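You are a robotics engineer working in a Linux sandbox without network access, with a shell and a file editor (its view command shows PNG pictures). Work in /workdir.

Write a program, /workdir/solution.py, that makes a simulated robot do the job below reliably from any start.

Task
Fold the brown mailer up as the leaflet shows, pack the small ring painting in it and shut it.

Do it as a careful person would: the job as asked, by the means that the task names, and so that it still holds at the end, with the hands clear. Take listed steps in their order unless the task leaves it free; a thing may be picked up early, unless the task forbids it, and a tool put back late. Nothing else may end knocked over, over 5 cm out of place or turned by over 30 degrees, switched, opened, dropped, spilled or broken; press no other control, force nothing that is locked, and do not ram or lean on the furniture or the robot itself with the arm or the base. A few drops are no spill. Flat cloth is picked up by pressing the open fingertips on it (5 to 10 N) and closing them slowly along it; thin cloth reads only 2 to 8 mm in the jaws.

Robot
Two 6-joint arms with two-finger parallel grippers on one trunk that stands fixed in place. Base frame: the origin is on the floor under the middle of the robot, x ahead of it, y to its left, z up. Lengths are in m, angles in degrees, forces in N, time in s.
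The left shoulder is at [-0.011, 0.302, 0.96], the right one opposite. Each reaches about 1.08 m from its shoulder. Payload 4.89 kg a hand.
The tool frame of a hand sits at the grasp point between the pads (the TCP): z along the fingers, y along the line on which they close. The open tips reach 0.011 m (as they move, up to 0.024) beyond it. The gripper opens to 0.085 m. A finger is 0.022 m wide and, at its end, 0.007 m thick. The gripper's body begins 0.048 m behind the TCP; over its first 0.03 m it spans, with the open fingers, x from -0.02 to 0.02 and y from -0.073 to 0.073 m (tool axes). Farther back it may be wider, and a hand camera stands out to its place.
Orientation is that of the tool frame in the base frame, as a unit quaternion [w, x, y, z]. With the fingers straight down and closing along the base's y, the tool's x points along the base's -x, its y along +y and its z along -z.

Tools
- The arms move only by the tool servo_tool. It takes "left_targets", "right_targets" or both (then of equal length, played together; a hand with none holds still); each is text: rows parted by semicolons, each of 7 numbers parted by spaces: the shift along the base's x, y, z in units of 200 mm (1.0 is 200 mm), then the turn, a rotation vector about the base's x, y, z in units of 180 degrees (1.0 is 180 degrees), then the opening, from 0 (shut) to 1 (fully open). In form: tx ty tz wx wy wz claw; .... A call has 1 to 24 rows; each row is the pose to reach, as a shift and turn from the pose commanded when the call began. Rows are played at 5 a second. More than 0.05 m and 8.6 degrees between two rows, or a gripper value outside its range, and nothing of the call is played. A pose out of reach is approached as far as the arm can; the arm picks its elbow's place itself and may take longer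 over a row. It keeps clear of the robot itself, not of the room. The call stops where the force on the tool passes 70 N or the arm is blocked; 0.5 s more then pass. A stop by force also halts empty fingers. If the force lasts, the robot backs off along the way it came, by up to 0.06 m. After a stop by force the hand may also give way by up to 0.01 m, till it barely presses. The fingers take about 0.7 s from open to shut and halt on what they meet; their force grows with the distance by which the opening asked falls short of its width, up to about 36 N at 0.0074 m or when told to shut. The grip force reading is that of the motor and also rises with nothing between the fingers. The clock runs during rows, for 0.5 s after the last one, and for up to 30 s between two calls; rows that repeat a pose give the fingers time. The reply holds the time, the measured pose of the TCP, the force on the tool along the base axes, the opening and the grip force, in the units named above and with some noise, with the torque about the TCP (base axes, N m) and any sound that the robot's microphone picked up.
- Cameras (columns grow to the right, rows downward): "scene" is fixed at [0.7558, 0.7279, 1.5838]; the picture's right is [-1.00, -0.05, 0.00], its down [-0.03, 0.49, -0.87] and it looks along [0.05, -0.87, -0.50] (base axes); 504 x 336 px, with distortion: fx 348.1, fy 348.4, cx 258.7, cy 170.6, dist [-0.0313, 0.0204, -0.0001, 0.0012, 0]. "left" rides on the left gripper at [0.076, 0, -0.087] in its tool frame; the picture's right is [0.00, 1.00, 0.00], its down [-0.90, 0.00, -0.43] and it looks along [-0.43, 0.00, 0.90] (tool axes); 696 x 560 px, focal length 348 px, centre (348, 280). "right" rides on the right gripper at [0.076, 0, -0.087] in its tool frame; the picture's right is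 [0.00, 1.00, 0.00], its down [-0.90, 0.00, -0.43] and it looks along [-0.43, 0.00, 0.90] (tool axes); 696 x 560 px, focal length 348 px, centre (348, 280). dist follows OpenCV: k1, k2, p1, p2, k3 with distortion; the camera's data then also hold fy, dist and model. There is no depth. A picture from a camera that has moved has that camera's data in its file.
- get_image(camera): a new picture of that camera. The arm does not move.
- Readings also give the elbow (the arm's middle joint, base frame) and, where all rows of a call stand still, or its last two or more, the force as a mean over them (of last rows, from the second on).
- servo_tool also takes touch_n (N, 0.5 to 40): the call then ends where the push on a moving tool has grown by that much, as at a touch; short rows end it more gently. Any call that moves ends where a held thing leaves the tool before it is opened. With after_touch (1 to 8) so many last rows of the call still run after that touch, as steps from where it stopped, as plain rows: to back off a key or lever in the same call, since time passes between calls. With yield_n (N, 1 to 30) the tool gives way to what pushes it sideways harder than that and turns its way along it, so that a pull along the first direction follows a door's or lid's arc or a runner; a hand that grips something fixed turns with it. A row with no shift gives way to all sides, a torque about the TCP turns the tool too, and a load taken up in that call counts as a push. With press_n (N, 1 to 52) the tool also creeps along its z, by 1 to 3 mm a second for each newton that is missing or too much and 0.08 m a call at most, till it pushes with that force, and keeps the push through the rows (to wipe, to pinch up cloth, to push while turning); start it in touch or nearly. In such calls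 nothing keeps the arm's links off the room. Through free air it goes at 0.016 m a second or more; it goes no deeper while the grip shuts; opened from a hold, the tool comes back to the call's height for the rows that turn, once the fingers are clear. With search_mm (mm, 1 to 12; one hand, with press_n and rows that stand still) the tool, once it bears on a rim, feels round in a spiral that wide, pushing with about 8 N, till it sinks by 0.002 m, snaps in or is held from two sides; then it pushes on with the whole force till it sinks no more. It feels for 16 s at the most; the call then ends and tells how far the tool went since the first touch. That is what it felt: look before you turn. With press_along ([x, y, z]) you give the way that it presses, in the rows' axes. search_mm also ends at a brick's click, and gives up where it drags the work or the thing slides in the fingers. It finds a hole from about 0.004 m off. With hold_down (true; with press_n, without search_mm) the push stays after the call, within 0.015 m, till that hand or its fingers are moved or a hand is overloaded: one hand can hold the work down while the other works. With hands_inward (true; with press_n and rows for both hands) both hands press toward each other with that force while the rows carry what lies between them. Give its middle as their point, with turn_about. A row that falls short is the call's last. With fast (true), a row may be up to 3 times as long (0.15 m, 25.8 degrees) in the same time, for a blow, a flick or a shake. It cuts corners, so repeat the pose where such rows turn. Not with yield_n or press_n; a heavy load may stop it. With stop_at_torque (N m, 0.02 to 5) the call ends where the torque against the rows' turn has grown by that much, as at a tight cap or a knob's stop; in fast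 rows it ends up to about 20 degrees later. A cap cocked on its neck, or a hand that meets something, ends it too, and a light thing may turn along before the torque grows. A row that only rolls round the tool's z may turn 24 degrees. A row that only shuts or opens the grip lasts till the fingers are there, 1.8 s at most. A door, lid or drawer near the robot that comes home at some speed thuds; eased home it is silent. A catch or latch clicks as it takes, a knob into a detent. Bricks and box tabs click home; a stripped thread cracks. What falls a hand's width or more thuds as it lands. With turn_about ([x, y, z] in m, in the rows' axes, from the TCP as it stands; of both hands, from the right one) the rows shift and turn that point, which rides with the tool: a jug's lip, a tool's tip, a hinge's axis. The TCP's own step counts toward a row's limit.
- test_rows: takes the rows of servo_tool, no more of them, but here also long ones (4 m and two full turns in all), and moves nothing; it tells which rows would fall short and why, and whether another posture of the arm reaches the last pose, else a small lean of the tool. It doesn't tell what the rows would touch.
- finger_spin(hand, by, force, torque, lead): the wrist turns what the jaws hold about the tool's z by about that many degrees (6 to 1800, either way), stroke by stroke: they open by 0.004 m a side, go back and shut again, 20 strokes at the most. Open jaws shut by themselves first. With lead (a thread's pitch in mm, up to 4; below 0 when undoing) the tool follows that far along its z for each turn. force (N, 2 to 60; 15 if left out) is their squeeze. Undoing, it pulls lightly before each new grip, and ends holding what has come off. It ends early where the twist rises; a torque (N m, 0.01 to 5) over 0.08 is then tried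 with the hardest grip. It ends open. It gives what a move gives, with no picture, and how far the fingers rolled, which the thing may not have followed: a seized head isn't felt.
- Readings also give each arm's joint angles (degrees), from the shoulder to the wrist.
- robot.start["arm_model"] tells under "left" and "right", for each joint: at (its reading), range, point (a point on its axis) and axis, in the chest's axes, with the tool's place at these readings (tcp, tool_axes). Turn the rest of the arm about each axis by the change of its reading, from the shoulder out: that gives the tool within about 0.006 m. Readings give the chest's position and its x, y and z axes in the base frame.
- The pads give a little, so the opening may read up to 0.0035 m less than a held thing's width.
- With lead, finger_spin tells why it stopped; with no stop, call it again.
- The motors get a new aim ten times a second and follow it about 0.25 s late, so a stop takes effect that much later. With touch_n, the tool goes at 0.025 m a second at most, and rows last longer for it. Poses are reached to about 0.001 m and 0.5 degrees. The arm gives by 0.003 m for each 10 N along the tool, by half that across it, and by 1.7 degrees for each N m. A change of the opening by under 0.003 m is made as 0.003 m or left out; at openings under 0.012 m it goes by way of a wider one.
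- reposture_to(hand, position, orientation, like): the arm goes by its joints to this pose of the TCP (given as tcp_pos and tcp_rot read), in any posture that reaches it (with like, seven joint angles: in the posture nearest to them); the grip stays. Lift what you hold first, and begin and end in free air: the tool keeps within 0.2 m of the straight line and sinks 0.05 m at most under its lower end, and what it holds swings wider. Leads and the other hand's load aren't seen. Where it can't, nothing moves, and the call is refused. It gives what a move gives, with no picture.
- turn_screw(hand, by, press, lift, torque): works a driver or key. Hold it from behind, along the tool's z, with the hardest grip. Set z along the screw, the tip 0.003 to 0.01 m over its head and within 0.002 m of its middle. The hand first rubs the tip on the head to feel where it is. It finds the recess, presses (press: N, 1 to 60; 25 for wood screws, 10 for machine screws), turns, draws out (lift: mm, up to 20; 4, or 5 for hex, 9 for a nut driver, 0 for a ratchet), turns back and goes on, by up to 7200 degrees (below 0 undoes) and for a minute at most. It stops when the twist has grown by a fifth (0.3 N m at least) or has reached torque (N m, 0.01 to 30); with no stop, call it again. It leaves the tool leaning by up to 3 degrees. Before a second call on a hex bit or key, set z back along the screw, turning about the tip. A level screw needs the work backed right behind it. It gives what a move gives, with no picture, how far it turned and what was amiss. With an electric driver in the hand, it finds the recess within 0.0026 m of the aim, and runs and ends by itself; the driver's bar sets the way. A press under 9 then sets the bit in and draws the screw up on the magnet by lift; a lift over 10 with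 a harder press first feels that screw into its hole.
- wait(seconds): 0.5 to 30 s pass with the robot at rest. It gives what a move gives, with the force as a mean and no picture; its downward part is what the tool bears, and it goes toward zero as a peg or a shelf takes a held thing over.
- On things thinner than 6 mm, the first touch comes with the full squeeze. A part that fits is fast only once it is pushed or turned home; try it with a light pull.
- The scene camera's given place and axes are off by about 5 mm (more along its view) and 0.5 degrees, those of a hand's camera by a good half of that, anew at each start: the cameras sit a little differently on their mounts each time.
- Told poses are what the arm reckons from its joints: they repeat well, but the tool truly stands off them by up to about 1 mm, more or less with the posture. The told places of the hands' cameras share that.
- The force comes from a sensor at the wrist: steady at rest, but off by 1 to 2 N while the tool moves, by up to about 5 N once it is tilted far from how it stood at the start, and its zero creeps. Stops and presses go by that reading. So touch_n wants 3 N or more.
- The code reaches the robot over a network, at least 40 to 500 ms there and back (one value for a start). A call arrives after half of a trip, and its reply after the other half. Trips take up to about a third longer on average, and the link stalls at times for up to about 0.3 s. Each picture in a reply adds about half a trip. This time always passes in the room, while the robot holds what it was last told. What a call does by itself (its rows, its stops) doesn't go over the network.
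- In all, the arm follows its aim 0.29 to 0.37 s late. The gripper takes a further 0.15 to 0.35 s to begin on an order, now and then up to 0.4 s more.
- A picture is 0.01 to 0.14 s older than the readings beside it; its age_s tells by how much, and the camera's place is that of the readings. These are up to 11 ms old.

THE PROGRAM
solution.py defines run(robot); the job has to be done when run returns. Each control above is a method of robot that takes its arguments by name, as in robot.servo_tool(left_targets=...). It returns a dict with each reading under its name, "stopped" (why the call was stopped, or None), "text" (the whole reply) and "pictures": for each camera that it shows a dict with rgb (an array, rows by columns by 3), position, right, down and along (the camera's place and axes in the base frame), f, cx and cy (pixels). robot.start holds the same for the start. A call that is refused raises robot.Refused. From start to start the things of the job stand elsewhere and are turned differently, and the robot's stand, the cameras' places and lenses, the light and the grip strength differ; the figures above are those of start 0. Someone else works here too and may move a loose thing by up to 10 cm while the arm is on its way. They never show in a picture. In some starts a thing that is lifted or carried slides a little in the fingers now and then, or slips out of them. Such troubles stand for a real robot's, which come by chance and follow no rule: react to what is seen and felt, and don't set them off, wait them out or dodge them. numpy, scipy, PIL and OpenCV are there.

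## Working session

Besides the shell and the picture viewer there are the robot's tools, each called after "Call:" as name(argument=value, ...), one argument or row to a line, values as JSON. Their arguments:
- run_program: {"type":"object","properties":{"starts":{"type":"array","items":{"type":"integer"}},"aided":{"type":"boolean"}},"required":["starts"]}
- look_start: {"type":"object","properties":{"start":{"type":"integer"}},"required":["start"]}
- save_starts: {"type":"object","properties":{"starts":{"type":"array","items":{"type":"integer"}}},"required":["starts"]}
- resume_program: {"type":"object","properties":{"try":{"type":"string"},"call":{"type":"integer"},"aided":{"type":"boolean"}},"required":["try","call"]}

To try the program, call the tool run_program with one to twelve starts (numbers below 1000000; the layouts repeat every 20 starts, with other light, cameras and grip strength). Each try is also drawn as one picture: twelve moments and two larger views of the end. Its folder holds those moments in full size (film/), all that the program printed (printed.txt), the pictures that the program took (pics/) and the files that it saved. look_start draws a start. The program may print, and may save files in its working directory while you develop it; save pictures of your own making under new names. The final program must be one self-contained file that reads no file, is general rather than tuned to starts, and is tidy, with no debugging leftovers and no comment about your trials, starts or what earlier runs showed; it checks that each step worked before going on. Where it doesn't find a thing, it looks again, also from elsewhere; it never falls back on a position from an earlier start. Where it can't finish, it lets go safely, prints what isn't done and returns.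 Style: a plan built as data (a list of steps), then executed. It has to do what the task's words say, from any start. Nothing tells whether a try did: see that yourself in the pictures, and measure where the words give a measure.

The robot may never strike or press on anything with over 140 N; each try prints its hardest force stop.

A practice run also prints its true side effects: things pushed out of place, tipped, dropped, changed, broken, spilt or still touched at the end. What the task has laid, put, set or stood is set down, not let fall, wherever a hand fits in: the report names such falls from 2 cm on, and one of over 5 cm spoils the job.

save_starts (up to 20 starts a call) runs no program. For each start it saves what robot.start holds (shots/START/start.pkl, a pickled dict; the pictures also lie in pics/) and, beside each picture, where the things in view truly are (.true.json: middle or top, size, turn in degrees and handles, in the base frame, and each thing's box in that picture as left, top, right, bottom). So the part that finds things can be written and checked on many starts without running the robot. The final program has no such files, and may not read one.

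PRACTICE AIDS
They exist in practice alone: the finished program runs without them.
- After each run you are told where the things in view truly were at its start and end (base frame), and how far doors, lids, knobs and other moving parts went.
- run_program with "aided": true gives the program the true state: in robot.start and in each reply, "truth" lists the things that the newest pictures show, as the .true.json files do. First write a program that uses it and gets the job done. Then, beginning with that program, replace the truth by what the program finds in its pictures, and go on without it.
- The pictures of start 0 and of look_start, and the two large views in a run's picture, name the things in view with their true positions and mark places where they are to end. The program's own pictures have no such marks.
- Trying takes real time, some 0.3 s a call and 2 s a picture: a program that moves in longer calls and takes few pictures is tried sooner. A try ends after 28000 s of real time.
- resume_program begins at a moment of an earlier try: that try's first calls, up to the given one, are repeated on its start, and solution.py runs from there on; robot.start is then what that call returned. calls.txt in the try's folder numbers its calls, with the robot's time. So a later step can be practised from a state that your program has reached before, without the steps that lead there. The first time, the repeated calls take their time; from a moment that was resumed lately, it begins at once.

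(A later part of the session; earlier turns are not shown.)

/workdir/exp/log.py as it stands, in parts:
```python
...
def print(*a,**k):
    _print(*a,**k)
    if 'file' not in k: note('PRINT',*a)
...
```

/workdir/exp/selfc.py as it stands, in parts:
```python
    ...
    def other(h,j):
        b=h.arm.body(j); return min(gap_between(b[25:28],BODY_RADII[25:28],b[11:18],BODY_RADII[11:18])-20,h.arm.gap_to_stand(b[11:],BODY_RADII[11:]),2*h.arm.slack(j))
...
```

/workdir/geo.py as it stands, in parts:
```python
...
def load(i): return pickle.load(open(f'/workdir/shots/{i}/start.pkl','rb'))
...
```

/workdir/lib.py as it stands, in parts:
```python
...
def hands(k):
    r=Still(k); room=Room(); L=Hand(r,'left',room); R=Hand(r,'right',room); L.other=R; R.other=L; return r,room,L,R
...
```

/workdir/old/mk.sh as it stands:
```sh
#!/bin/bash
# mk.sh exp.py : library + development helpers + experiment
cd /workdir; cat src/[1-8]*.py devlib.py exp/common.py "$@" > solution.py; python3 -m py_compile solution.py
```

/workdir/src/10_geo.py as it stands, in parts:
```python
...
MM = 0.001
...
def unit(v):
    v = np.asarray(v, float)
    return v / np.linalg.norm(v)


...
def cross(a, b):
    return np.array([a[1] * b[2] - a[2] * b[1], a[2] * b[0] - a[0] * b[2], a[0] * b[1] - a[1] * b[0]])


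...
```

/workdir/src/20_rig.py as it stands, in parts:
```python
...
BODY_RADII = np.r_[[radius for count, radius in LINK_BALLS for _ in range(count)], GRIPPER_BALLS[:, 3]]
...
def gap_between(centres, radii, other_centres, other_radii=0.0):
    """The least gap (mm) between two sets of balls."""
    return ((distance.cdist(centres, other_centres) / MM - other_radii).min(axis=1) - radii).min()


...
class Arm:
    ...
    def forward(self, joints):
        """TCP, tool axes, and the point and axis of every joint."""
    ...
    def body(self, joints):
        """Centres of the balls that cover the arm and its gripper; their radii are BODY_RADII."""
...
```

Call:
resume_program(
  try="112_start69",
  call=90,
)

```text
start 69: the program ran to its end; ended at 292 s after 319 calls; force stops 0; side effects: art box flap is still touched; picture: runs/114_start69/film.png
truly, at the start (base frame, m): brown mailer middle [0.745, -0.001, 0.913], turned -56.0 degrees; small ring painting middle [0.812, 0.344, 0.967], turned -177.0 degrees; brown mailer inside top [0.748, 0.001, 0.914], turned -56.0 degrees; brown mailer left front ear middle [0.608, 0.048, 0.913], turned to -0.0 degrees (shut 90.0, open 0.0); brown mailer front wall middle [0.672, -0.05, 0.913], turned to -0.0 degrees (shut 90.0, open 0.0); brown mailer left inner wall middle [0.646, 0.148, 0.913], turned to 0.0 degrees (shut 90.0, open 0.0); brown mailer right front ear middle [0.738, -0.147, 0.913], turned to -0.0 degrees (shut 90.0, open 0.0); brown mailer left wall top middle [0.662, 0.123, 0.913], turned to -0.0 degrees (shut 90.0, open 0.0); brown mailer left outer wall middle [0.678, 0.098, 0.913], turned to -0.0 degrees (shut 90.0, open 0.0); brown mailer left back ear middle [0.752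, 0.144, 0.913], turned to -0.0 degrees (shut 90.0, open 0.0); brown mailer right outer wall middle [0.812, -0.101, 0.913], turned to -0.0 degrees (shut 90.0, open 0.0); brown mailer right wall top middle [0.828, -0.126, 0.913], turned to -0.0 degrees (shut 90.0, open 0.0); picture holder middle [0.812, 0.344, 0.928], turned -177.0 degrees; brown mailer back wall middle [0.818, 0.048, 0.913], turned to -0.1 degrees (shut 90.0, open 0.0)
truly, at the end (base frame, m): brown mailer middle [0.649, -0.011, 0.933], turned 173.0 degrees; small ring painting middle [0.812, 0.344, 0.967], turned -177.0 degrees; brown mailer inside top [0.648, -0.015, 0.933], turned 173.0 degrees; brown mailer tuck flap middle [0.623, -0.207, 1.049], turned to 0.1 degrees (shut 90.0, open 0.0); brown mailer lid middle [0.631, -0.148, 0.991], turned to -0.3 degrees (shut 90.0, open 0.0); brown mailer right front ear middle [0.54, 0.06, 0.979], turned to -0.8 degrees (shut 90.0, open 0.0); brown mailer right lid wing middle [0.53, -0.136, 0.992], turned to 0.6 degrees (shut 90.0, open 0.0); brown mailer front wall middle [0.656, 0.045, 0.98], turned to 73.4 degrees (shut 90.0, open 0.0); brown mailer left lid wing middle [0.731, -0.163, 0.993], turned to 0.6 degrees (shut 90.0, open 0.0); brown mailer right outer wall middle [0.53, 0.005, 0.932], turned to -1.5 degrees (shut 90.0, open 0.0); brown mailer right wall top middle [0.5, 0.009, 0.931], turned to -1.5 degrees (shut 90.0, open 0.0); brown mailer back wall middle [0.639, -0.087, 0.931], turned to 64.5 degrees (shut 90.0, open 0.0); brown mailer right inner wall middle [0.471, 0.013, 0.929], turned to -1.2 degrees (shut 90.0, open 0.0); brown mailer right back ear middle [0.523, -0.071, 0.929], turned to -0.1 degrees (shut 90.0, open 0.0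); brown mailer left front ear middle [0.772, 0.03, 0.98], turned to -1.0 degrees (shut 90.0, open 0.0); brown mailer left outer wall middle [0.768, -0.026, 0.934], turned to 0.2 degrees (shut 90.0, open 0.0)
truly, parts that move: brown mailer left front ear turns from 90 (shut) to 0 (open) degrees: -0 at the start, -1 to -0 on the way, -1 at the end; brown mailer front wall turns from 90 (shut) to 0 (open) degrees: -0 at the start, -0 to 79.2 on the way, 73.4 at the end; brown mailer left inner wall turns from 90 (shut) to 0 (open) degrees: 0 at the start, 0 to 0.4 on the way, 0.4 at the end; brown mailer right front ear turns from 90 (shut) to 0 (open) degrees: -0 at the start, -0.8 to -0 on the way, -0.8 at the end; brown mailer left wall top turns from 90 (shut) to 0 (open) degrees: -0 at the start, -0 to 0.5 on the way, 0.5 at the end; brown mailer left outer wall turns from 90 (shut) to 0 (open) degrees: -0 at the start, -0 to 0.2 on the way, 0.2 at the end; brown mailer left back ear turns from 90 (shut) to 0 (open) degrees: -0 at the start, -1 to -0 on the way, -1 at the end; brown mailer right outer wall turns from 90 (shut) to 0 (open) degrees: -0 at the start, -1.7 to -0 on the way, -1.5 at the end
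out of reach [ 56.5  25.3 112.7 175.4 135.1  35.9] 57.13129472224139
None [  19.9   36.1   42.    75.    82.8 -150.4] 128.71264149895288
None [ 5.1 15.2 79.8 84.9 83.2  0.2] 152.7048796961164
None [ 55.1  27.3 113.9 175.3 130.4  40.4] 156.63738162130272
None [20.1 14.8 80.2 90.3 90.1 40.2] 179.79821093829617
```

```bash
cd /workdir; cat > q.py <<'E'
from lib import *
import re
from collections import defaultdict
r,room,L,R=hands(69); H={'left':L,'right':R}
D=pickle.load(open('runs/114_start69/selfc.pkl','rb'))
S=[]
for name,js,jo,t in D:
    m=re.search(r'\(row (\d+): (.*?); short by ([\d.]+) m',t); h=H[name]
    if m and 'meet' in m[2] and int(m[1])>4: n=int(m[1]); S.append((h,js[n-2],js[n-1],jo,m[2],float(m[3])))
print(len(D),len(S))
by=defaultdict(list)
for h,jg,jb,jo,why,sh in S:
    g=distance.cdist(h.arm.body(jg),h.other.arm.body(jo))/MM-BODY_RADII[:,None]-BODY_RADII
    if h is R: g=g.T
    i,j=np.unravel_index(g.argmin(),g.shape); by[int(i),int(j)].append(int(g.min()))
if __name__=='__main__':
  for k in sorted(by): print(k,sorted(by[k]))
E
./py q.py
```

```text
310 193
(15, 26) [87]
(16, 19) [40]
(16, 25) [20, 27, 63]
(16, 26) [21]
(17, 25) [16, 22, 23]
(17, 29) [18, 20]
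(19, 2) [-14, -4, 0, 26, 47]
(19, 4) [21, 42, 71]
(19, 5) [52, 68]
(19, 6) [108]
(19, 21) [9]
(19, 25) [7]
(20, 2) [27]
(20, 4) [0]
(20, 5) [21, 32, 34, 66, 67, 69]
(20, 6) [55, 55, 67, 70, 72, 82, 83, 84, 86, 87, 88, 89, 91, 93, 93, 93, 95, 96, 96, 97, 98, 98, 99, 100, 100]
(20, 7) [100]
(20, 21) [15]
(20, 25) [-2, 1, 4]
(21, 2) [-16, 10]
(21, 5) [-8, -5, -1, 1, 25, 29]
(21, 6) [-15, -9, -9, 3, 12, 13, 13, 24, 47, 47, 50]
(21, 7) [25, 30, 32, 33, 35, 39, 43, 44, 50, 51, 53, 63, 66, 66, 68, 69, 69, 74, 75, 75]
(21, 8) [26, 70]
(21, 19) [3, 13, 27, 45]
(21, 20) [-26, -26]
(21, 21) [-3, -2, 0, 9, 30]
(21, 24) [0]
(21, 25) [-1, 1, 3, 10, 13, 17, 18, 31, 36]
(21, 27) [-17, 5]
(21, 29) [16]
(24, 19) [9]
(24, 20) [-15]
(24, 26) [26, 41]
(25, 19) [9, 14, 20]
(25, 20) [6]
(25, 24) [-21]
(25, 25) [15]
(26, 2) [-22, -14, -5, 4]
(26, 4) [-12]
(26, 5) [-12, -8, -8]
(26, 6) [-9, -2]
(26, 7) [28, 32]
(26, 8) [39]
(26, 9) [9]
(26, 19) [-10, -8, -3, 0, 4, 6, 6, 17, 18]
(26, 20) [-31, -25, -17, -9, 17, 19]
(26, 21) [-13, 3, 7, 12, 23, 38]
(26, 25) [13, 14, 22]
(26, 28) [-24]
(27, 19) [16]
(29, 2) [-10, -8, 0, 11]
(29, 5) [-9, -6, -3]
(29, 6) [1, 3, 5, 30]
(29, 8) [31, 32]
(29, 19) [1]
(29, 21) [-6, -4]
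```

```bash
cd /workdir; cat > q2.py <<'E'
from q import *
from scipy import optimize
def frames(h,j):
    tcp,tool,p,a=h.arm.forward(j)
    F=lambda o,z,x:(o,np.column_stack([x,np.cross(z,x),z]))
    return [F(p[2],a[2],unit(p[3]-p[2]-a[2]*((p[3]-p[2])@a[2]))),F(p[4],a[3],a[4]),F(p[5],a[5],a[4]),(tcp,tool)]
rows=[]
for h,jg,jb,jo,why,sh in S:
    for j,y in ((jg,1),(jb,-1)):
        jl,jr=(j,jo) if h is L else (jo,j)
        a,b=L.arm.body(jl),R.arm.body(jr); g=distance.cdist(a,b)/MM-BODY_RADII[:,None]-BODY_RADII
        i,k=np.unravel_index(g.argmin(),g.shape)
        if y==1: keep=3<=k<=8
        if keep: rows.append((frames(L,jl),b,g.min(),y,jl,jr,h.name))
Y=np.array([r[3] for r in rows]); G=np.array([r[2] for r in rows]); A=np.array([r[1][2] for r in rows]); Bq=np.array([r[1][8] for r in rows])
def seg(P): 
    d=Bq-A; t=np.clip(((P-A)*d).sum(1)/(d*d).sum(1),0,1); return np.linalg.norm(P-A-t[:,None]*d,axis=1)/MM
print(len(rows))
for link in range(4):
    O=np.array([r[0][link][0] for r in rows]); M=np.array([r[0][link][1] for r in rows])
    def f(x): return np.maximum(0,-Y*np.minimum(seg(O+MM*M@x[:3])-60-x[3],G-x[4])).mean()
    res=optimize.differential_evolution(f,[(-450,450)]*3+[(0,200),(-30,40)],seed=0,tol=1e-3); print(link,res.x.round(),res.fun)
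for r in sorted(rows[::2],key=lambda r:-r[2])[::4]: print(r[6][0],r[4].round(),r[5].round(),round(r[2]))
E
./py q2.py
```

```text
310 193
192
0 [369. -57. -99. 119.  -3.] 6.16774474279864
1 [ 364. -102.  277.  200.   17.] 6.408268292208104
2 [ 20. -59. 133.  12.  -0.] 5.40011484815178
3 [   9.  -43. -264.   27.    1.] 5.45789051320219
l [ 54.  24. 106. 169. 137.  37.] [  20.   36.   42.   75.   83. -150.] 109
r [ 56.  25. 113. 175. 135.  36.] [  31.   43.   50.   55.   80. -123.] 100
l [ 56.  23. 107. 168. 126.  40.] [  20.   36.   42.   75.   83. -150.] 97
l [ 57.  21. 109. 169. 134.  62.] [  20.   36.   42.   75.   83. -150.] 93
r [ 56.  25. 113. 175. 135.  36.] [  25.   45.   52.   54.   74. -135.] 89
l [ 58.  27. 103. 166. 143.  29.] [  20.   36.   42.   75.   83. -150.] 84
r [ 56.  25. 113. 175. 135.  36.] [  23.   48.   40.  103.   60. -121.] 75
l [ 54.  22. 103. 189. 120.  53.] [  20.   36.   42.   75.   83. -150.] 70
r [ 56.  25. 113. 175. 135.  36.] [  22.   50.   53.   46.   78. -123.] 69
l [ 59.  24. 106. 183. 136.  28.] [  20.   36.   42.   75.   83. -150.] 67
l [ 63.  27.  88. 188. 122.  90.] [ 5. 15. 80. 85. 83.  0.] 56
l [ 62.  16. 109. 167. 138.  46.] [  20.   36.   42.   75.   83. -150.] 52
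l [ 61.  20. 109. 170. 122.  28.] [  20.   36.   42.   75.   83. -150.] 47
l [ 69.  13.  96. 160. 136.  72.] [ 5. 15. 80. 85. 83.  0.] 40
l [ 59.  20. 108. 203. 121.  47.] [  20.   36.   42.   75.   83. -150.] 33
l [ 61.  24. 106. 199. 126.  46.] [  20.   36.   42.   75.   83. -150.] 32
l [ 70.  20.  96. 147. 132.  12.] [ 5. 15. 80. 85. 83.  0.] 29
l [ 63.  14. 110. 169. 121.  72.] [  20.   36.   42.   75.   83. -150.] 25
l [ 66.  26. 108. 203. 128.  13.] [  20.   36.   42.   75.   83. -150.] 14
l [ 76.  27. 101. 217. 148.  83.] [ 5. 15. 80. 85. 83.  0.] 4
l [ 73.  36.  95. 193. 131.  49.] [ 5. 15. 80. 85. 83.  0.] 0
l [ 78.  24. 104. 188. 133.  16.] [ 5. 15. 80. 85. 83.  0.] -6
l [ 73.  25. 115. 204. 117.  52.] [  20.   36.   42.   75.   83. -150.] -9
l [ 71.  24. 108. 212. 122.  82.] [ 5. 15. 80. 85. 83.  0.] -10
```

```bash
cd /workdir; cat > q2.py <<'E'
from q import *
def gm(h,j,jo):
    jl,jr=(j,jo) if h is L else (jo,j)
    return distance.cdist(L.arm.body(jl),R.arm.body(jr))/MM-BODY_RADII[:,None]-BODY_RADII
for name,js,jo,t in D[:100:5]:
    h=H[name]; m=re.search(r'short: row ([\d, ]+) \(row \d+: (.*?); short by ([\d.]+) m and ([\d.]+)',t); bad=[int(x) for x in m[1].split(',')] if m else []
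    print(name[0],' '.join(('%d*' if i+1 in bad else '%d')%gm(h,j,jo).min() for i,j in enumerate(js)),m and (m[2][19:],m[3],m[4]))
E
./py q2.py
```

```text
310 193
l 127 126 124 123 122 108 94 81 66 50* 35* 21* 10* -6* -21* -32* -40* -41* -36* -27* -24* -28* -23* ('the other arm', '0.024', '3.0')
l 128 128 128 128 128 130 133 137 139 142 146 125 107 92 78 63 53 47 46 43 24 11 9 None
l 127 126 125 124 123 111 100 90 78 64 51 40* 30* 22* 17* 15* 15* 14* 2* -4* -7* -4* 3* ('the other arm', '0.019', '2.0')
l 128 127 126 125 125 117 110 104 97 91 83 76 69 62* 55* 46* 38* 31* 24* 19* 15* 8* 3* ('the other arm', '0.009', '3.0')
l 127 125 124 123 121 107 93 79* 66* 53* 37* 22* 8* -7* -25* -40* -51* -58* -53* -48* -36* -21* -7* ('the other arm', '0.008', '2.0')
l 127 127 126 125 124 117 110 102 93 83 74 66 59 53 49 46 43 32 24* 18* 15* 14* 14* ('the other arm', '0.011', '2.0')
l 128 127 126 125 125 118 111 105 100 94 86 80 70 60* 51* 44 37 33 30 28 19* 14* 14* ('the other arm', '0.015', '3.0')
l 127 127 126 125 125 117 110 103 95 87 80 73 67 59 52 45* 39* 32* 26* 21* 15* 11* 6* ('the other arm', '0.007', '2.0')
l 128 127 126 125 125 119 114 108 103* 99* 91* 85* 80* 78* 71* 66* 64* 64* 47* 25* 5* -11* -22* ('the other arm', '0.008', '1.0')
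l 128 127 126 126 125 118 112 105 98 90 82 74 66 58 51 43 36 29 22 16 9 4 -1 None
l 127 126 126 125 124 115 104 92 80 69 58 49 41 35 30 27 13 0 -9 -15* -17* -14* -7* ('the other arm', '0.004', '1.0')
l 128 127 126 126 125 118 111 104 97 90 82 75 67 60* 53* 45* 38* 31* 24* 17* 10* 4* -1* ('the other arm', '0.006', '1.0')
l 128 127 126 126 125 118 111 104 97 90 83 76* 68* 59* 51* 43* 35* 28* 20* 12* 5* -1* -7* ('the other arm', '0.009', '2.0')
l 127 126 124 123 122 108 90 71 52 34 16 0 -15 -28* -37* -53* -62* -64* -54* -60* -46* -25* -3* ('the other arm', '0.019', '3.0')
r 128 127 127 126 126 120 115 109 104 99 93 88* 81* 73* 66* 58* 51* 43* 36* 29* 23* 17* 9* ('the other arm', '0.027', '2.0')
r 129 129 129 130 130 135 140 144 147 151 155 155 142 129 119 102 87 69* 53* 38* 25* 10* -1* ('the other arm', '0.023', '4.0')
r 128 127 127 126 126 121 115 110 105 100 95 89* 79* 73* 69* 62* 54* 47* 38* 22* 7* -7* -20* ('the other arm', '0.015', '3.0')
r 128 127 127 126 125 120 114 108 102 96 90 84 75 67* 58* 50* 42* 33* 25* 17* 8* 0* -7* ('the other arm', '0.006', '2.0')
r 128 127 127 127 126 122 118 113 109 105 101 97 93* 88* 82* 76* 70* 58* 43* 28* 14* 0* -15* ('the other arm', '0.021', '3.0')
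r 128 128 128 127 127 125 123 121 119 117 114 112 110 108 106 91 76 62 48 36 24 13 3* ('the other arm', '0.01', '3.0')
```

```bash
cd /workdir; cat > q2.py <<'E'
from q import *
import matplotlib; matplotlib.use('Agg')
E
./py q2.py 2>&1 | tail -1; cat > q2.py <<'E'
from q import *
im=np.full((600,1200,3),255,np.uint8)
for k,(a,b) in enumerate(((70,100),(170,230))):
    jo=D[a][2]; bl=L.arm.body(jo)
    P=lambda p,l:(int(600*k+(p+10)*9),int((l+15)*7))
    for p in np.arange(-10,55,0.5):
        for l in np.arange(-15,70,0.7):
            g=gap_between(R.arm.body(np.array([p,l,60,80,90,0.]))[2:10],BODY_RADII[2:10],bl,BODY_RADII)
            if abs(g%50)<3 and -10<g<110: cv2.circle(im,P(p,l),1,(200,120,0),-1)
    for name,js,jo,t in D[a:b]:
        m=re.search(r'short: row ([\d, ]+) \(',t); bad=[int(x) for x in m[1].split(',')] if m else []
        for i,j in enumerate(js): cv2.circle(im,P(*j[:2]),2,(0,0,255) if i+1 in bad else (0,160,0),-1)
cv2.imwrite('v/p.png',im)
E
./py q2.py
```

```text
ModuleNotFoundError: No module named 'matplotlib'
310 193
```

View /workdir/v/p.png

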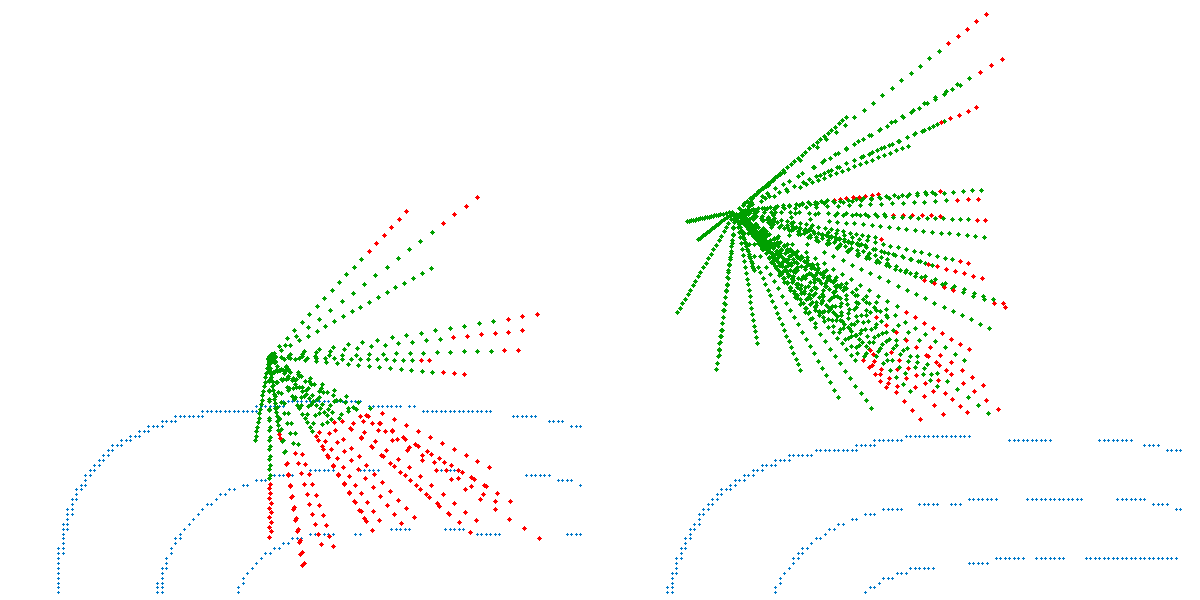

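```bash
cd /workdir && ls && wc -l src/*.py && cat mk.sh && grep -n "def shut_on" -A32 src/70_moving.py
```

```text
__pycache__
bak
base0.py
carry.py
carryall.sh
coll.py
devlib.py
e.py
e_.py
ed.py
edge0.py
edges.json
exp
fa.sh
fake.py
fakeall.sh
g1.py
g2.py
geo.py
l8.sh
lg.sh
lib.py
lp.sh
mk.sh
mont.py
n9.py
o1.txt
o2.txt
old
ov.py
pics
pm.py
pv.py
py
q.py
q1.py
q2.py
runs
s15.py
s9.py
s9b.py
s9c.py
s9d.py
s9e.py
s9f.py
sg.sh
shots
solution.py
src
start0
t.py
v
vc.py
vl.py
vl2.py
vm.py
vn.py
vp.py
vq.py
vs.py
vt.py
zoom.py
   98 src/10_geo.py
  380 src/20_rig.py
   95 src/30_model.py
  431 src/40_sight.py
  194 src/50_poses.py
  100 src/60_job.py
  296 src/70_moving.py
  253 src/80_skills.py
  110 src/90_plan.py
 1957 total
#!/bin/bash
# mk.sh [exp.py] : sources + development helpers (+ experiment)
cd /workdir; cat src/[1-9]*.py devlib.py "$@" > solution.py; python3 -m py_compile solution.py
69:def shut_on(hand, thickness):
70-    hand.grip(0)
71-    if abs(hand.width - thickness) > 0.5 + thickness / 4:
72-        raise Trouble(f"the {hand.name} hand's fingers did not find what they were to hold")
73-
74-
75-def take_hold(job, hand, pose, opening, stand_off, thing="mailer"):
76-    close_in(job, hand, opened(pose, opening), stand_off, thing)
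77-    shut_on(hand, CARD if thing == "mailer" else PAINTING_THICKNESS)
78-
79-
80-def let_go(hand, opening, way):
81-    """Open the fingers and draw them back."""
82-    hand.grip(opening)
83-    hand.move(backed(hand.pose, way))
84-
85-
86-def press_floor(job, above, force):
87-    """The right hand's shut fingers go to the card and press; `above` gives their pose for a height."""
88-    hand = job.right
89-    hand.travel(above(150), settle=1)
90-    job.confirm()
91-    hand.move(above(75))
92-    hand.approach(above(14))
93-    hand.touch(above(-6), 5)
94-    hand.press(force, hold=True)
95-    if hand.force[2] < force / 2 or abs(job.box.to_local(hand.tip)[2] - CARD) > 9:
96-        raise Trouble("the right hand did not come to bear on the card")
97-
98-
99-def drag_blank(job):
100-    """Press on the flat blank and draw it to the counter's edge. The press also tells the counter's height."""
101-    hand, box = job.right, job.box
```

```bash
cd /workdir && cat src/90_plan.py && cat src/60_job.py
```

```text
# ---------------------------------------------------------------- checks

def surveyed(job, _):
    return "painting" in job.room.things


def overhanging(job, _):
    job.look()
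    return job.height_felt and job.edge.to_local(job.box.to_base(BLANK_MIDDLE))[1] < WORK_DEPTH + 30


def creased(job, folds):
    """The picture shows these panels at about these angles."""
    job.look(folds)
    return all(abs(job.folds.get(name, 0) - angle) < 20 for name, angle in folds.items())


def locked(job, folds):
    """The wall's tabs have clicked into the floor, and the picture shows the box so."""
    job.look(folds)
    return folds.keys() <= job.locked.keys()


def painting_inside(job, _):
    state = find_packed(job.look(), job.box)
    if state:
        job.note_painting(state)
    return state is not None


def painting_flat(job, _):
    return painting_inside(job, _) and job.painting["lean"] < 45


def lid_down(job, folds):
    """From above a lid that stands ajar looks shut, so the camera also looks across it from behind."""
    if not creased(job, folds):
        return False
    view = job.view_of(job.box.at(0, 0, WALL), job.box.yaw - job.edge.yaw + 135, 380, (42, 54))
    shut, ajar = (MAILER.mask(view, state_of(job.box, {**job.folds, "lid": lid})) for lid in (88, 80))
    strip = ajar > cv2.dilate(shut, np.ones((3, 3), np.uint8))
    return card_evidence(view, job.edge)[strip].sum() <= 0.4 * strip.sum()


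# ---------------------------------------------------------------- the plan

# The mailer is brought to the step's `station`; `folds` are the angles that its panels have once the step is done.
Step = namedtuple("Step", "name station action arguments check folds", defaults=({},))

PLAN = [
    Step("find the mailer and the painting", None, survey, (), surveyed),
    Step("draw the blank to the counter's edge", None, drag_blank, (), overhanging),
    Step("fold the front wall up", folding_station, fold_wall, ("front",), creased, {"front": 82.0}),
    Step("fold the back wall up", folding_station, fold_wall, ("back",), creased, {"back": 80.0}),
    Step("fold the first two ears in", folding_station, fold_ears, (1,), creased, ears(1)),
    Step("fold the other two ears in", turned_station, fold_ears, (-1,), creased, ears(-1)),
    Step("roll the first side wall over and lock it", turned_station, roll_side, (-1,), locked, side_wall(-1)),
    Step("roll the other side wall over and lock it", folding_station, roll_side, (1,), locked, side_wall(1)),
    Step("stand the painting in the box", packing_station, stand_painting, (), painting_inside),
    Step("lay the painting flat", None, lay_painting, (), painting_flat),
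    Step("fold one wing of the lid in", closing_station, fold_wing, (1,), creased, {("wing", 1): 84.0}),
    Step("fold the other wing in", closing_station, fold_wing, (-1,), creased, {("wing", -1): 84.0}),
    Step("fold the flap", closing_station, fold_flap, (), creased, {"flap": 55.0}),
    Step("shut the lid", closing_station, shut_lid, (), lid_down, {"lid": 90.0, "flap": 90.0}),
]
TRIES = 4


def withdraw(job):
    """The hands that are at work set down what they carry, let go and draw back."""
    for hand in (job.left, job.right):
        if hand.busy:
            hand.pose = hand.measured(hand.pose[2])
            if len(hand.load):
                hand.touch(moved(hand.pose, -0.25 * UP), 5)
                hand.load = hand.load[:0]
            hand.grip(min(FULL_OPEN, hand.width + 20))
            hand.play(densify(hand.pose, [backed(hand.pose, 80)]))
            hand.busy = False


def carry_out(job, step):
    """Do the step and see that it worked, trying again if it did not; tell whether it is done."""
    for attempt in range(TRIES):
        job.wary = attempt == 0
        try:
            withdraw(job)
            if attempt and step.check(job, step.folds):
                return True
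            if step.station:
                bring(job, step.station(job))
            step.action(job, *step.arguments)
            if step.check(job, step.folds):
                return True
            print(f"{step.name}: it has not worked")
        except (Trouble, job.robot.Refused) as trouble:
            print(f"{step.name}: {trouble}")
    return False


def run(robot):
    job = Job(robot)
    for number, step in enumerate(PLAN):
        if not carry_out(job, step):
            withdraw(job)
            print("Not done: " + "; ".join(left.name for left in PLAN[number:]))
            return
    print("The mailer is folded, packed and shut.")


# ---------------------------------------------------------------- what the robot knows

class Job:
    """The hands, and what the right hand's camera has shown of the mailer, the painting and the counter."""

    def __init__(self, robot):
        self.robot, self.room = robot, Room()
        self.left, self.right = Hand(robot, "left", self.room), Hand(robot, "right", self.room)
        self.left.other, self.right.other = self.right, self.left
        self.box, self.folds, self.locked, self.painting = None, {}, {}, None
        self.ground, self.first_views, self.height_felt = None, None, False
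        self.stations = {}
        self.wary = True    # whether to glance at a thing before a hand closes in on it

    @property
    def edge(self):
        return self.room.edge

    @property
    def flat(self):
        return self.folds.get("front", 0) < 45

    def note_mailer(self, state):
        self.box, self.folds = frame_of(state), {name: state[name] for name in PANELS if state.get(name, 0) > 8}
        self.room.things["mailer"] = self.box.to_base(card_points(self.folds))

    def note_painting(self, state):
        self.painting = state
        self.room.things["painting"] = PAINTING.rim(state)[0][::3]

    def packed(self):
        return np.abs(self.box.to_local(frame_of(self.painting).origin)[:2]).max() < BASE_V + 10

    def picture(self):
        return View(self.robot.get_image(camera="right")["pictures"]["right"], self.right)

    def view_of(self, target, azimuth=-90, span=430, slants=(18, 30, 42)):
        """A picture of the target, from as near to this azimuth (from the counter's edge) as the arm gets."""
        for turn, slant, more in sorted(itertools.product(range(-120, 121, 15), slants, (0, 100, 200)),
                                        key=lambda option: abs(option[0]) + 3 * option[1] + option[2]):
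            pose = vantage(target, self.edge.yaw + azimuth + turn, slant, span + more)
            if self.right.room_at([pose], self.left.joints, in_air=True) > 5 and self.right.route(pose):
                self.right.travel(pose, settle=1)
                break
        self.left.busy = self.right.busy = False
        return self.picture()

    def beside_painting(self, view):
        """The view without the part in which a painting that stands in the box hides the card."""
        if self.painting and self.painting["lean"] > 45 and self.packed():
            view = copy.copy(view)
            view.seen = view.seen & (cv2.dilate(PAINTING.mask(view, self.painting), np.ones((15, 15), np.uint8)) == 0)
        return view, card_evidence(view, self.edge)

    def recognise(self, view, hoped):
        """Note the mailer as the picture shows it, with or without the folds `hoped` for; tell whether it does."""
        for turns in ((0,), range(-60, 61, 20)):
            state, share = find_mailer(*self.beside_painting(view), state_of(self.box, self.folds),
                                       hoped, self.locked, turns)
            if share > 0.55:
                self.note_mailer(state)
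                return True
        return False

    def look(self, hoped=None):
        """Find the mailer anew, from elsewhere and farther off if need be; return the picture that shows it."""
        middle = self.room.things["mailer"].mean(axis=0)
        for azimuth, span in ((-90, 430), (-45, 430), (-135, 430), (-90, 560)):
            view = self.view_of(middle, azimuth, span)
            if self.recognise(view, hoped or {}):
                return view
        raise Trouble("the mailer is not to be seen")

    def look_for_painting(self):
        """Find the painting outside the box, near where it was last or else along the counter."""
        here = self.edge.to_local(self.box.origin)[0]
        spots = [painting_pose(self.painting)[0]] if self.painting else []
        for spot in spots + [self.edge.at(here + along, 150) for along in (-250, 0, -450, 300, 550)]:
            for _ in range(3):
                state, share = find_painting([self.view_of(spot, azimuth, 380) for azimuth in (-90, 0)], self.edge)
                if share < 0.1:
                    break
                aim, spot = spot, painting_pose(state)[0]
                if share > 0.28 and np.linalg.norm(spot - aim) < 0.09:
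                    return self.note_painting(state)
        raise Trouble("the painting is not to be seen")

    def confirm(self, thing="mailer"):
        """Glance at the thing before a hand closes in: it has to lie where it was seen."""
        if not self.wary:
            return
        view = self.picture()
        if thing == "painting" and not self.packed():
            share = agreement(view, painting_evidence(view, self.edge), PAINTING, self.painting)
        else:
            share = agreement(*self.beside_painting(view), MAILER, state_of(self.box, self.folds))
        if share < 0.25:
            raise Trouble(f"the {thing} is no longer where it was")
```

```bash
cd /workdir && cat src/20_rig.py
```

```text
# ---------------------------------------------------------------- the robot

FULL_OPEN = 85.0        # mm
PAD_HALF_WIDTH = 11.0   # mm
TIP_THICKNESS = 7.0     # mm
CAMERA_PLACE = np.array([0.076, 0.0, -0.087])
CAMERA_TILT = 25.4      # degrees between a hand camera's view and its fingers
ROW_SHIFT = 0.045       # m
ROW_TURN = 7.9          # degrees
ROWS_PER_CALL = 22
OUT_OF_REACH = "out of reach"
ARM_GAP = 35.0          # mm that the robot keeps between its arms
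OWN_GAP = 24.0          # the same between a gripper and its own forearm
STAND_CORNER = (96.0, -153.0)   # mm ahead of and above an arm's foot: what the robot keeps free round its stand
# Ways round what lies between two poses, in mm outward and up. A load is kept over the counter.
DETOURS = [(0, 0), (0, 70), (0, 150), (0, 240), (110, 0), (110, 130), (220, 60), (220, 240)]
CARRYING_DETOURS = [(0, 0), (0, 30), (0, 70), (0, 120), (0, 180), (0, 240), (60, 0), (60, 70)]
MAKING_WAY = (0, 250)   # mm aside from its home that an idle hand goes, at first and if that is not enough
AMPLE_ROOM = 9.0        # room is counted in degrees to a joint's limit, or in half the mm to a thing

# Balls that cover an arm: (count, radius) for each link from the foot out, and (x, y, z, radius)
# in the tool's axes for the gripper behind its fingers. Radii and places are in mm.
LINK_BALLS = [(2, 75), (1, 108), (6, 60), (2, 65), (7, 48), (2, 50), (2, 50), (3, 42)]
UPPER_ARM, FOREARM, WRIST, GRIPPER, CAMERA = 3, 11, 18, 25, 28     # the first ball of each
GRIPPER_BALLS = np.array([(0, 45, -60, 22), (0, -45, -60, 22), (0, 0, -68, 22), (48, 0, -98, 18), (78, 0, -96, 20)])
BODY_RADII = np.r_[[radius for count, radius in LINK_BALLS for _ in range(count)], GRIPPER_BALLS[:, 3]]


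def tip_reach(opening):
    """How far (mm) the fingertips stand beyond the TCP at this opening (mm)."""
    return np.sqrt(57.5 ** 2 - (opening / 2 - 5.7) ** 2) - 33.0


def tip_pose(point, axes, opening=0.0):
    """The pose (TCP in m, tool axes, opening in mm) that puts the middle of the fingertips on `point`."""
    return point - MM * tip_reach(opening) * axes[:, 2], axes, opening


def finger_balls(opening):
    half, tip = opening / 2, tip_reach(opening)
    return np.array([(0, side * y, z, radius) for side in (1, -1)
                     for y, z, radius in ((half + 4, tip - 9, 12), (half + 12, tip - 34, 20))])


def gap_between(centres, radii, other_centres, other_radii=0.0):
    """The least gap (mm) between two sets of balls."""
    return ((distance.cdist(centres, other_centres) / MM - other_radii).min(axis=1) - radii).min()


def moved(pose, shift):
    return pose[0] + shift, pose[1], pose[2]


def opened(pose, opening):
    return pose[0], pose[1], opening


def tipped(pose, pitch):
    """The pose turned about the TCP so that the fingers point `pitch` degrees farther down."""
    place, axes, opening = pose
    return place, turning(unit(cross(UP, axes[:, 2])), pitch) @ axes, opening


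def backed(pose, way):
    """The pose drawn back along the fingers by `way` mm. Level fingers also dip, so that the wrist clears the stand."""
    fingers = pose[1][:, 2]
    return moved(tipped(pose, way / 4) if abs(fingers[2]) < 0.1 else pose, -MM * way * fingers)


def closing_in(pose, way):
    """Poses along the last `way` mm to this one."""
    return [backed(pose, part * way) for part in (1, 0.7, 0.4, 0)]


def densify(start, poses, shift=ROW_SHIFT, turn=ROW_TURN):
    """Rows that lead from `start` through `poses` in steps no longer than given."""
    rows = []
    for pose in poses:
        step, spin = pose[0] - start[0], rotvec(pose[1] @ start[1].T)
        count = int(max(1, np.ceil(np.linalg.norm(step) / shift - 1e-6),
                        np.ceil(np.degrees(np.linalg.norm(spin)) / turn - 1e-6)))
        for part in np.arange(1, count + 1) / count:
            rows.append((start[0] + part * step, from_rotvec(part * spin) @ start[1], pose[2]))
        start = pose
    return rows


def first_row(words):
    """The number of the first row that the robot's words name."""
    return int(re.search(r"row (\d+)", words)[1])


class Arm:
    """Kinematics of one arm, used to choose between ways of doing a move."""

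    def __init__(self, model, chest):
        self.used = [i for i, axis in enumerate(model["axis"]) if np.any(axis)]
        self.zero = np.array(model["at"])[self.used]
        self.range = np.array(model["range"])[self.used]
        self.points = np.array(model["point"])[self.used] + chest
        self.axes = np.array([unit(model["axis"][i]) for i in self.used])
        self.tcp = np.array(model["tcp"]) + chest
        self.tool = np.array(model["tool_axes"]).T
        self.base = self.points[0]

    def forward(self, joints):
        """TCP, tool axes, and the point and axis of every joint."""
        turn, shift, points, axes = np.eye(3), np.zeros(3), [], []
        for point, axis, angle in zip(self.points, self.axes, joints - self.zero):
            points.append(turn @ point + shift)
            axes.append(turn @ axis)
            turn = turn @ turning(axis, angle)
            shift = points[-1] - turn @ point
        return turn @ self.tcp + shift, turn @ self.tool, np.array(points), np.array(axes)

    def solve(self, pose):
        """The joint angles that give the pose in the arm's present posture, or None if it is too far."""
        p, a = self.points, self.axes
        centre = p[4] + a[4] * ((p[5] - p[4]) @ a[4])
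        spin = pose[1] @ self.tool.T
        wrist = pose[0] + spin @ (centre - self.tcp) - p[0]
        offset = (centre - p[0]) @ a[1] / np.hypot(wrist[0], wrist[1])
        if abs(offset) >= 1:
            return None
        across = np.sign(cross(centre - p[0], a[1])[2]) * np.degrees(np.arccos(offset))
        pan = angle_about(a[0], a[1], heading(bearing(wrist) + across))
        undo = turning(a[0], -pan)
        wrist, spin = undo @ wrist + p[0], undo @ spin
        pitch = angle_about(a[1], cross(a[1], a[5]), cross(a[1], spin @ a[5]))
        pitched = turning(a[1], pitch)
        yaw = angle_about(a[4], a[5], pitched.T @ spin @ a[5])
        roll = angle_about(a[5], a[4], (pitched @ turning(a[4], yaw)).T @ spin @ a[4])
        upper, fore, span = (v - a[1] * (v @ a[1]) for v in
                             (p[2] - p[1], p[3] - p[2], wrist - pitched @ (centre - p[3]) - p[1]))
        bend = (span @ span - upper @ upper - fore @ fore) / (2 * np.sqrt((upper @ upper) * (fore @ fore)))
        if abs(bend) >= 1:
            return None
        bent = angle_about(a[1], upper, fore)
        elbow = np.sign(bent) * np.degrees(np.arccos(bend)) - bent
        lift = angle_about(a[1], upper + turning(a[1], elbow) @ fore, span)
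        change = [pan, lift, elbow * (a[2] @ a[1]), (pitch - lift - elbow) * (a[3] @ a[1]), yaw, roll]
        middle = self.range.mean(axis=1)
        return middle + wrap(self.zero + change - middle)

    def slack(self, joints):
        """Degrees left to the nearest joint limit or to the wrist's singularity."""
        wrist = min(abs(joints[4]), 180 - abs(joints[4])) - 10
        return min((joints - self.range[:, 0]).min(), (self.range[:, 1] - joints).min(), wrist)

    def body(self, joints):
        """Centres of the balls that cover the arm and its gripper; their radii are BODY_RADII."""
        tcp, tool, p, axes = self.forward(joints)
        elbow = p[2] + axes[2] * ((p[1] - p[2]) @ axes[2])
        chain = np.array([p[0] - 0.15 * UP, p[0], p[1], elbow, p[2], p[3], p[4], p[5], tcp - 0.1 * tool[:, 2]])
        links = [chain[i] + np.outer(np.arange(1, count + 1) / count, chain[i + 1] - chain[i])
                 for i, (count, _) in enumerate(LINK_BALLS)]
        return np.vstack(links + [tcp + MM * GRIPPER_BALLS[:, :3] @ tool.T])

    def gap_to_stand(self, centres, radii):
        ahead, above = np.maximum((centres - self.base)[:, ::2] / MM - STAND_CORNER, 0).T
        return (np.hypot(ahead, above) - radii).min()


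class Room:
    """What the arms keep clear of. The edge's frame has u along the counter's edge and v into it."""

    def __init__(self):
        self.edge = None
        self.things = {}    # name -> points that cover it

    def gap_to_counter(self, centres, radii):
        if self.edge is None:
            return np.inf
        local = self.edge.to_local(centres)
        return (np.hypot(np.minimum(local[:, 1], 0), np.maximum(local[:, 2], 0)) - radii).min()

    def gap_to_things(self, centres, radii):
        return min((gap_between(centres, radii, points) for points in self.things.values()), default=np.inf)


class Hand:
    """One arm with its gripper and camera."""

    def __init__(self, robot, name, room):
        self.robot, self.name, self.room, self.other = robot, name, room, None
        self.arm = Arm(robot.start["arm_model"][name], np.array(robot.start["chest position"]))
        self.reply = robot.start
        self.pose = self.home = self.measured(min(FULL_OPEN, self.width))
        self.home_joints, self.foot = self.joints, self.arm.body(self.joints)[:UPPER_ARM]
        self.busy = False               # at work, so that it cannot make way for the other hand
        self.load = np.empty((0, 4))    # balls that cover what is carried, as GRIPPER_BALLS
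        self.barred = []                # poses at which the robot has found itself in its own way
        self.sounds = ""
        self.mount, self.brown = np.zeros(6), None  # the camera's error, and the tint of card in it

    def read(self, key):
        return self.reply[f"{self.name}_{key}"]

    def measured(self, opening):
        w, x, y, z = self.read("tcp_rot")
        return np.array(self.read("tcp_pos")), Rotation.from_quat([x, y, z, w]).as_matrix(), opening

    @property
    def width(self):
        return self.read("gripper_width") / MM

    @property
    def tip(self):
        place, axes, _ = self.measured(0)
        return place + MM * tip_reach(self.width) * axes[:, 2]

    @property
    def joints(self):
        return np.array(self.read("joint angles"))[self.arm.used]

    @property
    def force(self):
        return np.array(self.reply.get(f"{self.name}_mean force", self.read("ft_force")))

    def send(self, rows, **options):
        """Play the rows of one call. Returns the robot's words on those that fell short, if any did."""
        text = ";".join(
            " ".join(f"{x:.5f}" for x in (*(place - self.pose[0]) / 0.2,
                                          *rotvec(axes @ self.pose[1].T) / np.pi, opening / FULL_OPEN))
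            for place, axes, opening in rows)
        self.reply = self.robot.servo_tool(**{f"{self.name}_targets": text}, **options)
        self.sounds += f" {self.reply.get('heard', '')}"
        short = "".join(words for key, words in self.reply.items() if OUT_OF_REACH in key)
        self.pose = self.measured(rows[-1][2]) if short or self.reply["stopped"] or "press_n" in options else rows[-1]
        return short

    def play(self, rows, **options):
        """Play rows, in as many calls as they need; tell why they stopped early, if they did."""
        while rows:
            start, chunk, rows = self.pose, rows[:ROWS_PER_CALL], rows[ROWS_PER_CALL:]
            short, why = self.send(chunk, **options), self.reply["stopped"]
            if short and np.linalg.norm(self.pose[0] - chunk[-1][0]) > 0.012:
                # An arm that stays at the end of its room may swing into another posture, so it goes back.
                self.barred += chunk[-1:] * ("robot's body" in short)
                self.send(densify(self.pose, [start, *chunk][first_row(short) - 1:-1][::-1])[:ROWS_PER_CALL + 2])
                return OUT_OF_REACH
            if why and "left the tool" in why and not len(self.load):
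                # Card that pried the fingers apart has sprung free: nothing was lost.
                rows = chunk[first_row(why) - 1:] + rows
            elif why:
                if "left the tool" in why:
                    self.load = self.load[:0]
                return why
            if short or why:
                rows = densify(self.pose, rows[:1]) + rows[1:]
        return None

    def go_home(self, aside=0):
        """Go to where the hand began, or `aside` mm farther from the other arm."""
        goal = moved(opened(self.home, self.pose[2]), MM * aside * unit(self.arm.base - self.other.arm.base))
        if np.linalg.norm(self.pose[0] - goal[0]) > 0.01:
            self.play(self.route(goal))

    def clear_way(self, rows):
        """The other arm makes way if it is idle and these rows would come near it."""
        for aside, need in zip(MAKING_WAY, (AMPLE_ROOM, 2)):
            if not self.other.busy and self.room_at(rows, self.other.joints) < min(need, self.room_at(rows)):
                self.other.go_home(aside)

    def move(self, *poses, shift=ROW_SHIFT, settle=0):
        """Go through the poses on straight lines; the move has to run to its end."""
        rows = densify(self.pose, poses, shift)
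        self.clear_way(rows)
        why = self.play(rows + rows[-1:] * settle)
        if why:
            raise Trouble(f"the {self.name} hand was stopped ({why})")

    def touch(self, pose, force):
        """Move toward the pose until the tool meets something; tell whether it did."""
        rows = densify(self.pose, [pose])
        self.clear_way(rows)
        return self.play(rows, touch_n=force) is not None

    def approach(self, pose):
        """Go to the pose, giving up at the first touch."""
        if self.touch(pose, 9):
            raise Trouble(f"the {self.name} hand met something on its way")

    def dwell(self):
        """Stay as long as a crease needs to take its set."""
        self.move(self.pose, settle=18)

    def grip(self, opening):
        """Open or shut the fingers where they are."""
        self.play([opened(self.pose, opening)] * 3)

    def press(self, force, *poses, hold=False):
        """Push down with this force, where the hand is or along the poses."""
        rows = densify(self.pose, poses, shift=0.009) or [self.pose] * 6
        self.play(rows, press_n=force, press_along=[0, 0, -1], hold_down=hold)

    def rise(self, height):
        """Go straight up by `height` mm from a press, and take the aim from where the tool then is."""
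        self.move(moved(self.pose, UP * height * MM), settle=1)
        self.pose = self.measured(self.pose[2])

    def room_at(self, poses, beside=None, in_air=False):
        """The least room that the poses leave beside the other arm at these joint angles, or else beside its foot.

        In the air the fingers and their load count too, and so do the things on the counter.
        """
        room, last = np.inf, None
        other = self.other.foot if beside is None else self.other.arm.body(beside)
        for pose in poses:
            joints = self.arm.solve(pose)
            if joints is None or (last is not None and np.abs(joints - last).max() > 150):
                return -np.inf
            if any(np.abs(pose[0] - place).max() < 0.015 and np.abs(pose[1] - axes).max() < 0.15
                   for place, axes, _ in self.barred):
                return -np.inf
            centres, radii, last = self.arm.body(joints), BODY_RADII, joints
            gap = min(gap_between(centres, radii, other, radii[:len(other)]) - ARM_GAP,
                      gap_between(centres[GRIPPER:CAMERA], radii[GRIPPER:CAMERA],
                                  centres[FOREARM:WRIST], radii[FOREARM:WRIST]) - OWN_GAP)
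            if in_air:
                balls = np.vstack([finger_balls(pose[2]), self.load])
                centres = np.vstack([centres, pose[0] + MM * balls[:, :3] @ pose[1].T])
                radii = np.r_[radii, balls[:, 3]]
                gap = min(gap, self.room.gap_to_things(centres[FOREARM:], radii[FOREARM:]))
            gap = min(gap, self.room.gap_to_counter(centres[UPPER_ARM:], radii[UPPER_ARM:]),
                      self.arm.gap_to_stand(centres[FOREARM:], radii[FOREARM:]))
            room = min(room, self.arm.slack(joints), gap / 2)
        return room

    def gap_to(self, points, poses):
        """The least distance (mm) between these points and the arm, up to the gripper's body, at poses in reach."""
        return min(gap_between(self.arm.body(self.arm.solve(pose)), BODY_RADII, points) for pose in poses)

    def swing(self, start, goal):
        """Rows along the straight line to `goal`, the wrist turning the way its joints allow."""
        first, last = self.arm.solve(start), self.arm.solve(goal)
        if first is None or last is None:
            return densify(start, [goal])
        count = int(np.abs(last - first).max() // 30) + 1
        return densify(start, [(start[0] + part * (goal[0] - start[0]),
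                                self.arm.forward(first + part * (last - first))[1], goal[2])
                               for part in np.arange(1, count) / count] + [goal])

    def route(self, goal):
        """The shortest rows to `goal` through free air that leave ample room, or None if there are none."""
        def room(rows):
            return self.room_at(rows, self.other.joints, in_air=True)

        if self.room_at([goal], self.other.joints) < 0:
            return None
        ends = min(AMPLE_ROOM, room([self.pose]), room([goal])) - 1
        detours = [MM * (up * UP - out * self.room.edge.v) for out, up in
                   (CARRYING_DETOURS if len(self.load) else DETOURS)]
        best, most = None, min(0, ends)
        for first, last in sorted(itertools.product(detours, detours), key=lambda pair: np.abs(pair).sum()):
            start, end = moved(self.pose, first), moved(goal, last)
            rows = densify(self.pose, [start] * int(first.any())) + self.swing(start, end)
            rows += densify(end, [goal] * int(last.any()))
            left = room(densify(self.pose, rows, shift=0.025))
            if left > most:
                best, most = rows, left
            if most >= ends and best:
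                break
        return best

    def travel(self, goal, settle=0):
        """Go to `goal` through free air. If the way is barred, an idle arm and then an empty one go home first."""
        self.busy = True
        remedies = [(self.other, aside) for aside in MAKING_WAY if not self.other.busy]
        for hand, aside in [(None, 0)] + remedies + [(self, 0)] * (not len(self.load)):
            if hand:
                hand.go_home(aside)
            rows = self.route(goal)
            why = self.play(rows + rows[-1:] * settle) if rows else OUT_OF_REACH
            if why is None:
                return
            if why != OUT_OF_REACH:
                raise Trouble(f"the {self.name} hand was stopped ({why})")
        raise Trouble(f"the {self.name} arm finds no way to where it is needed")
```

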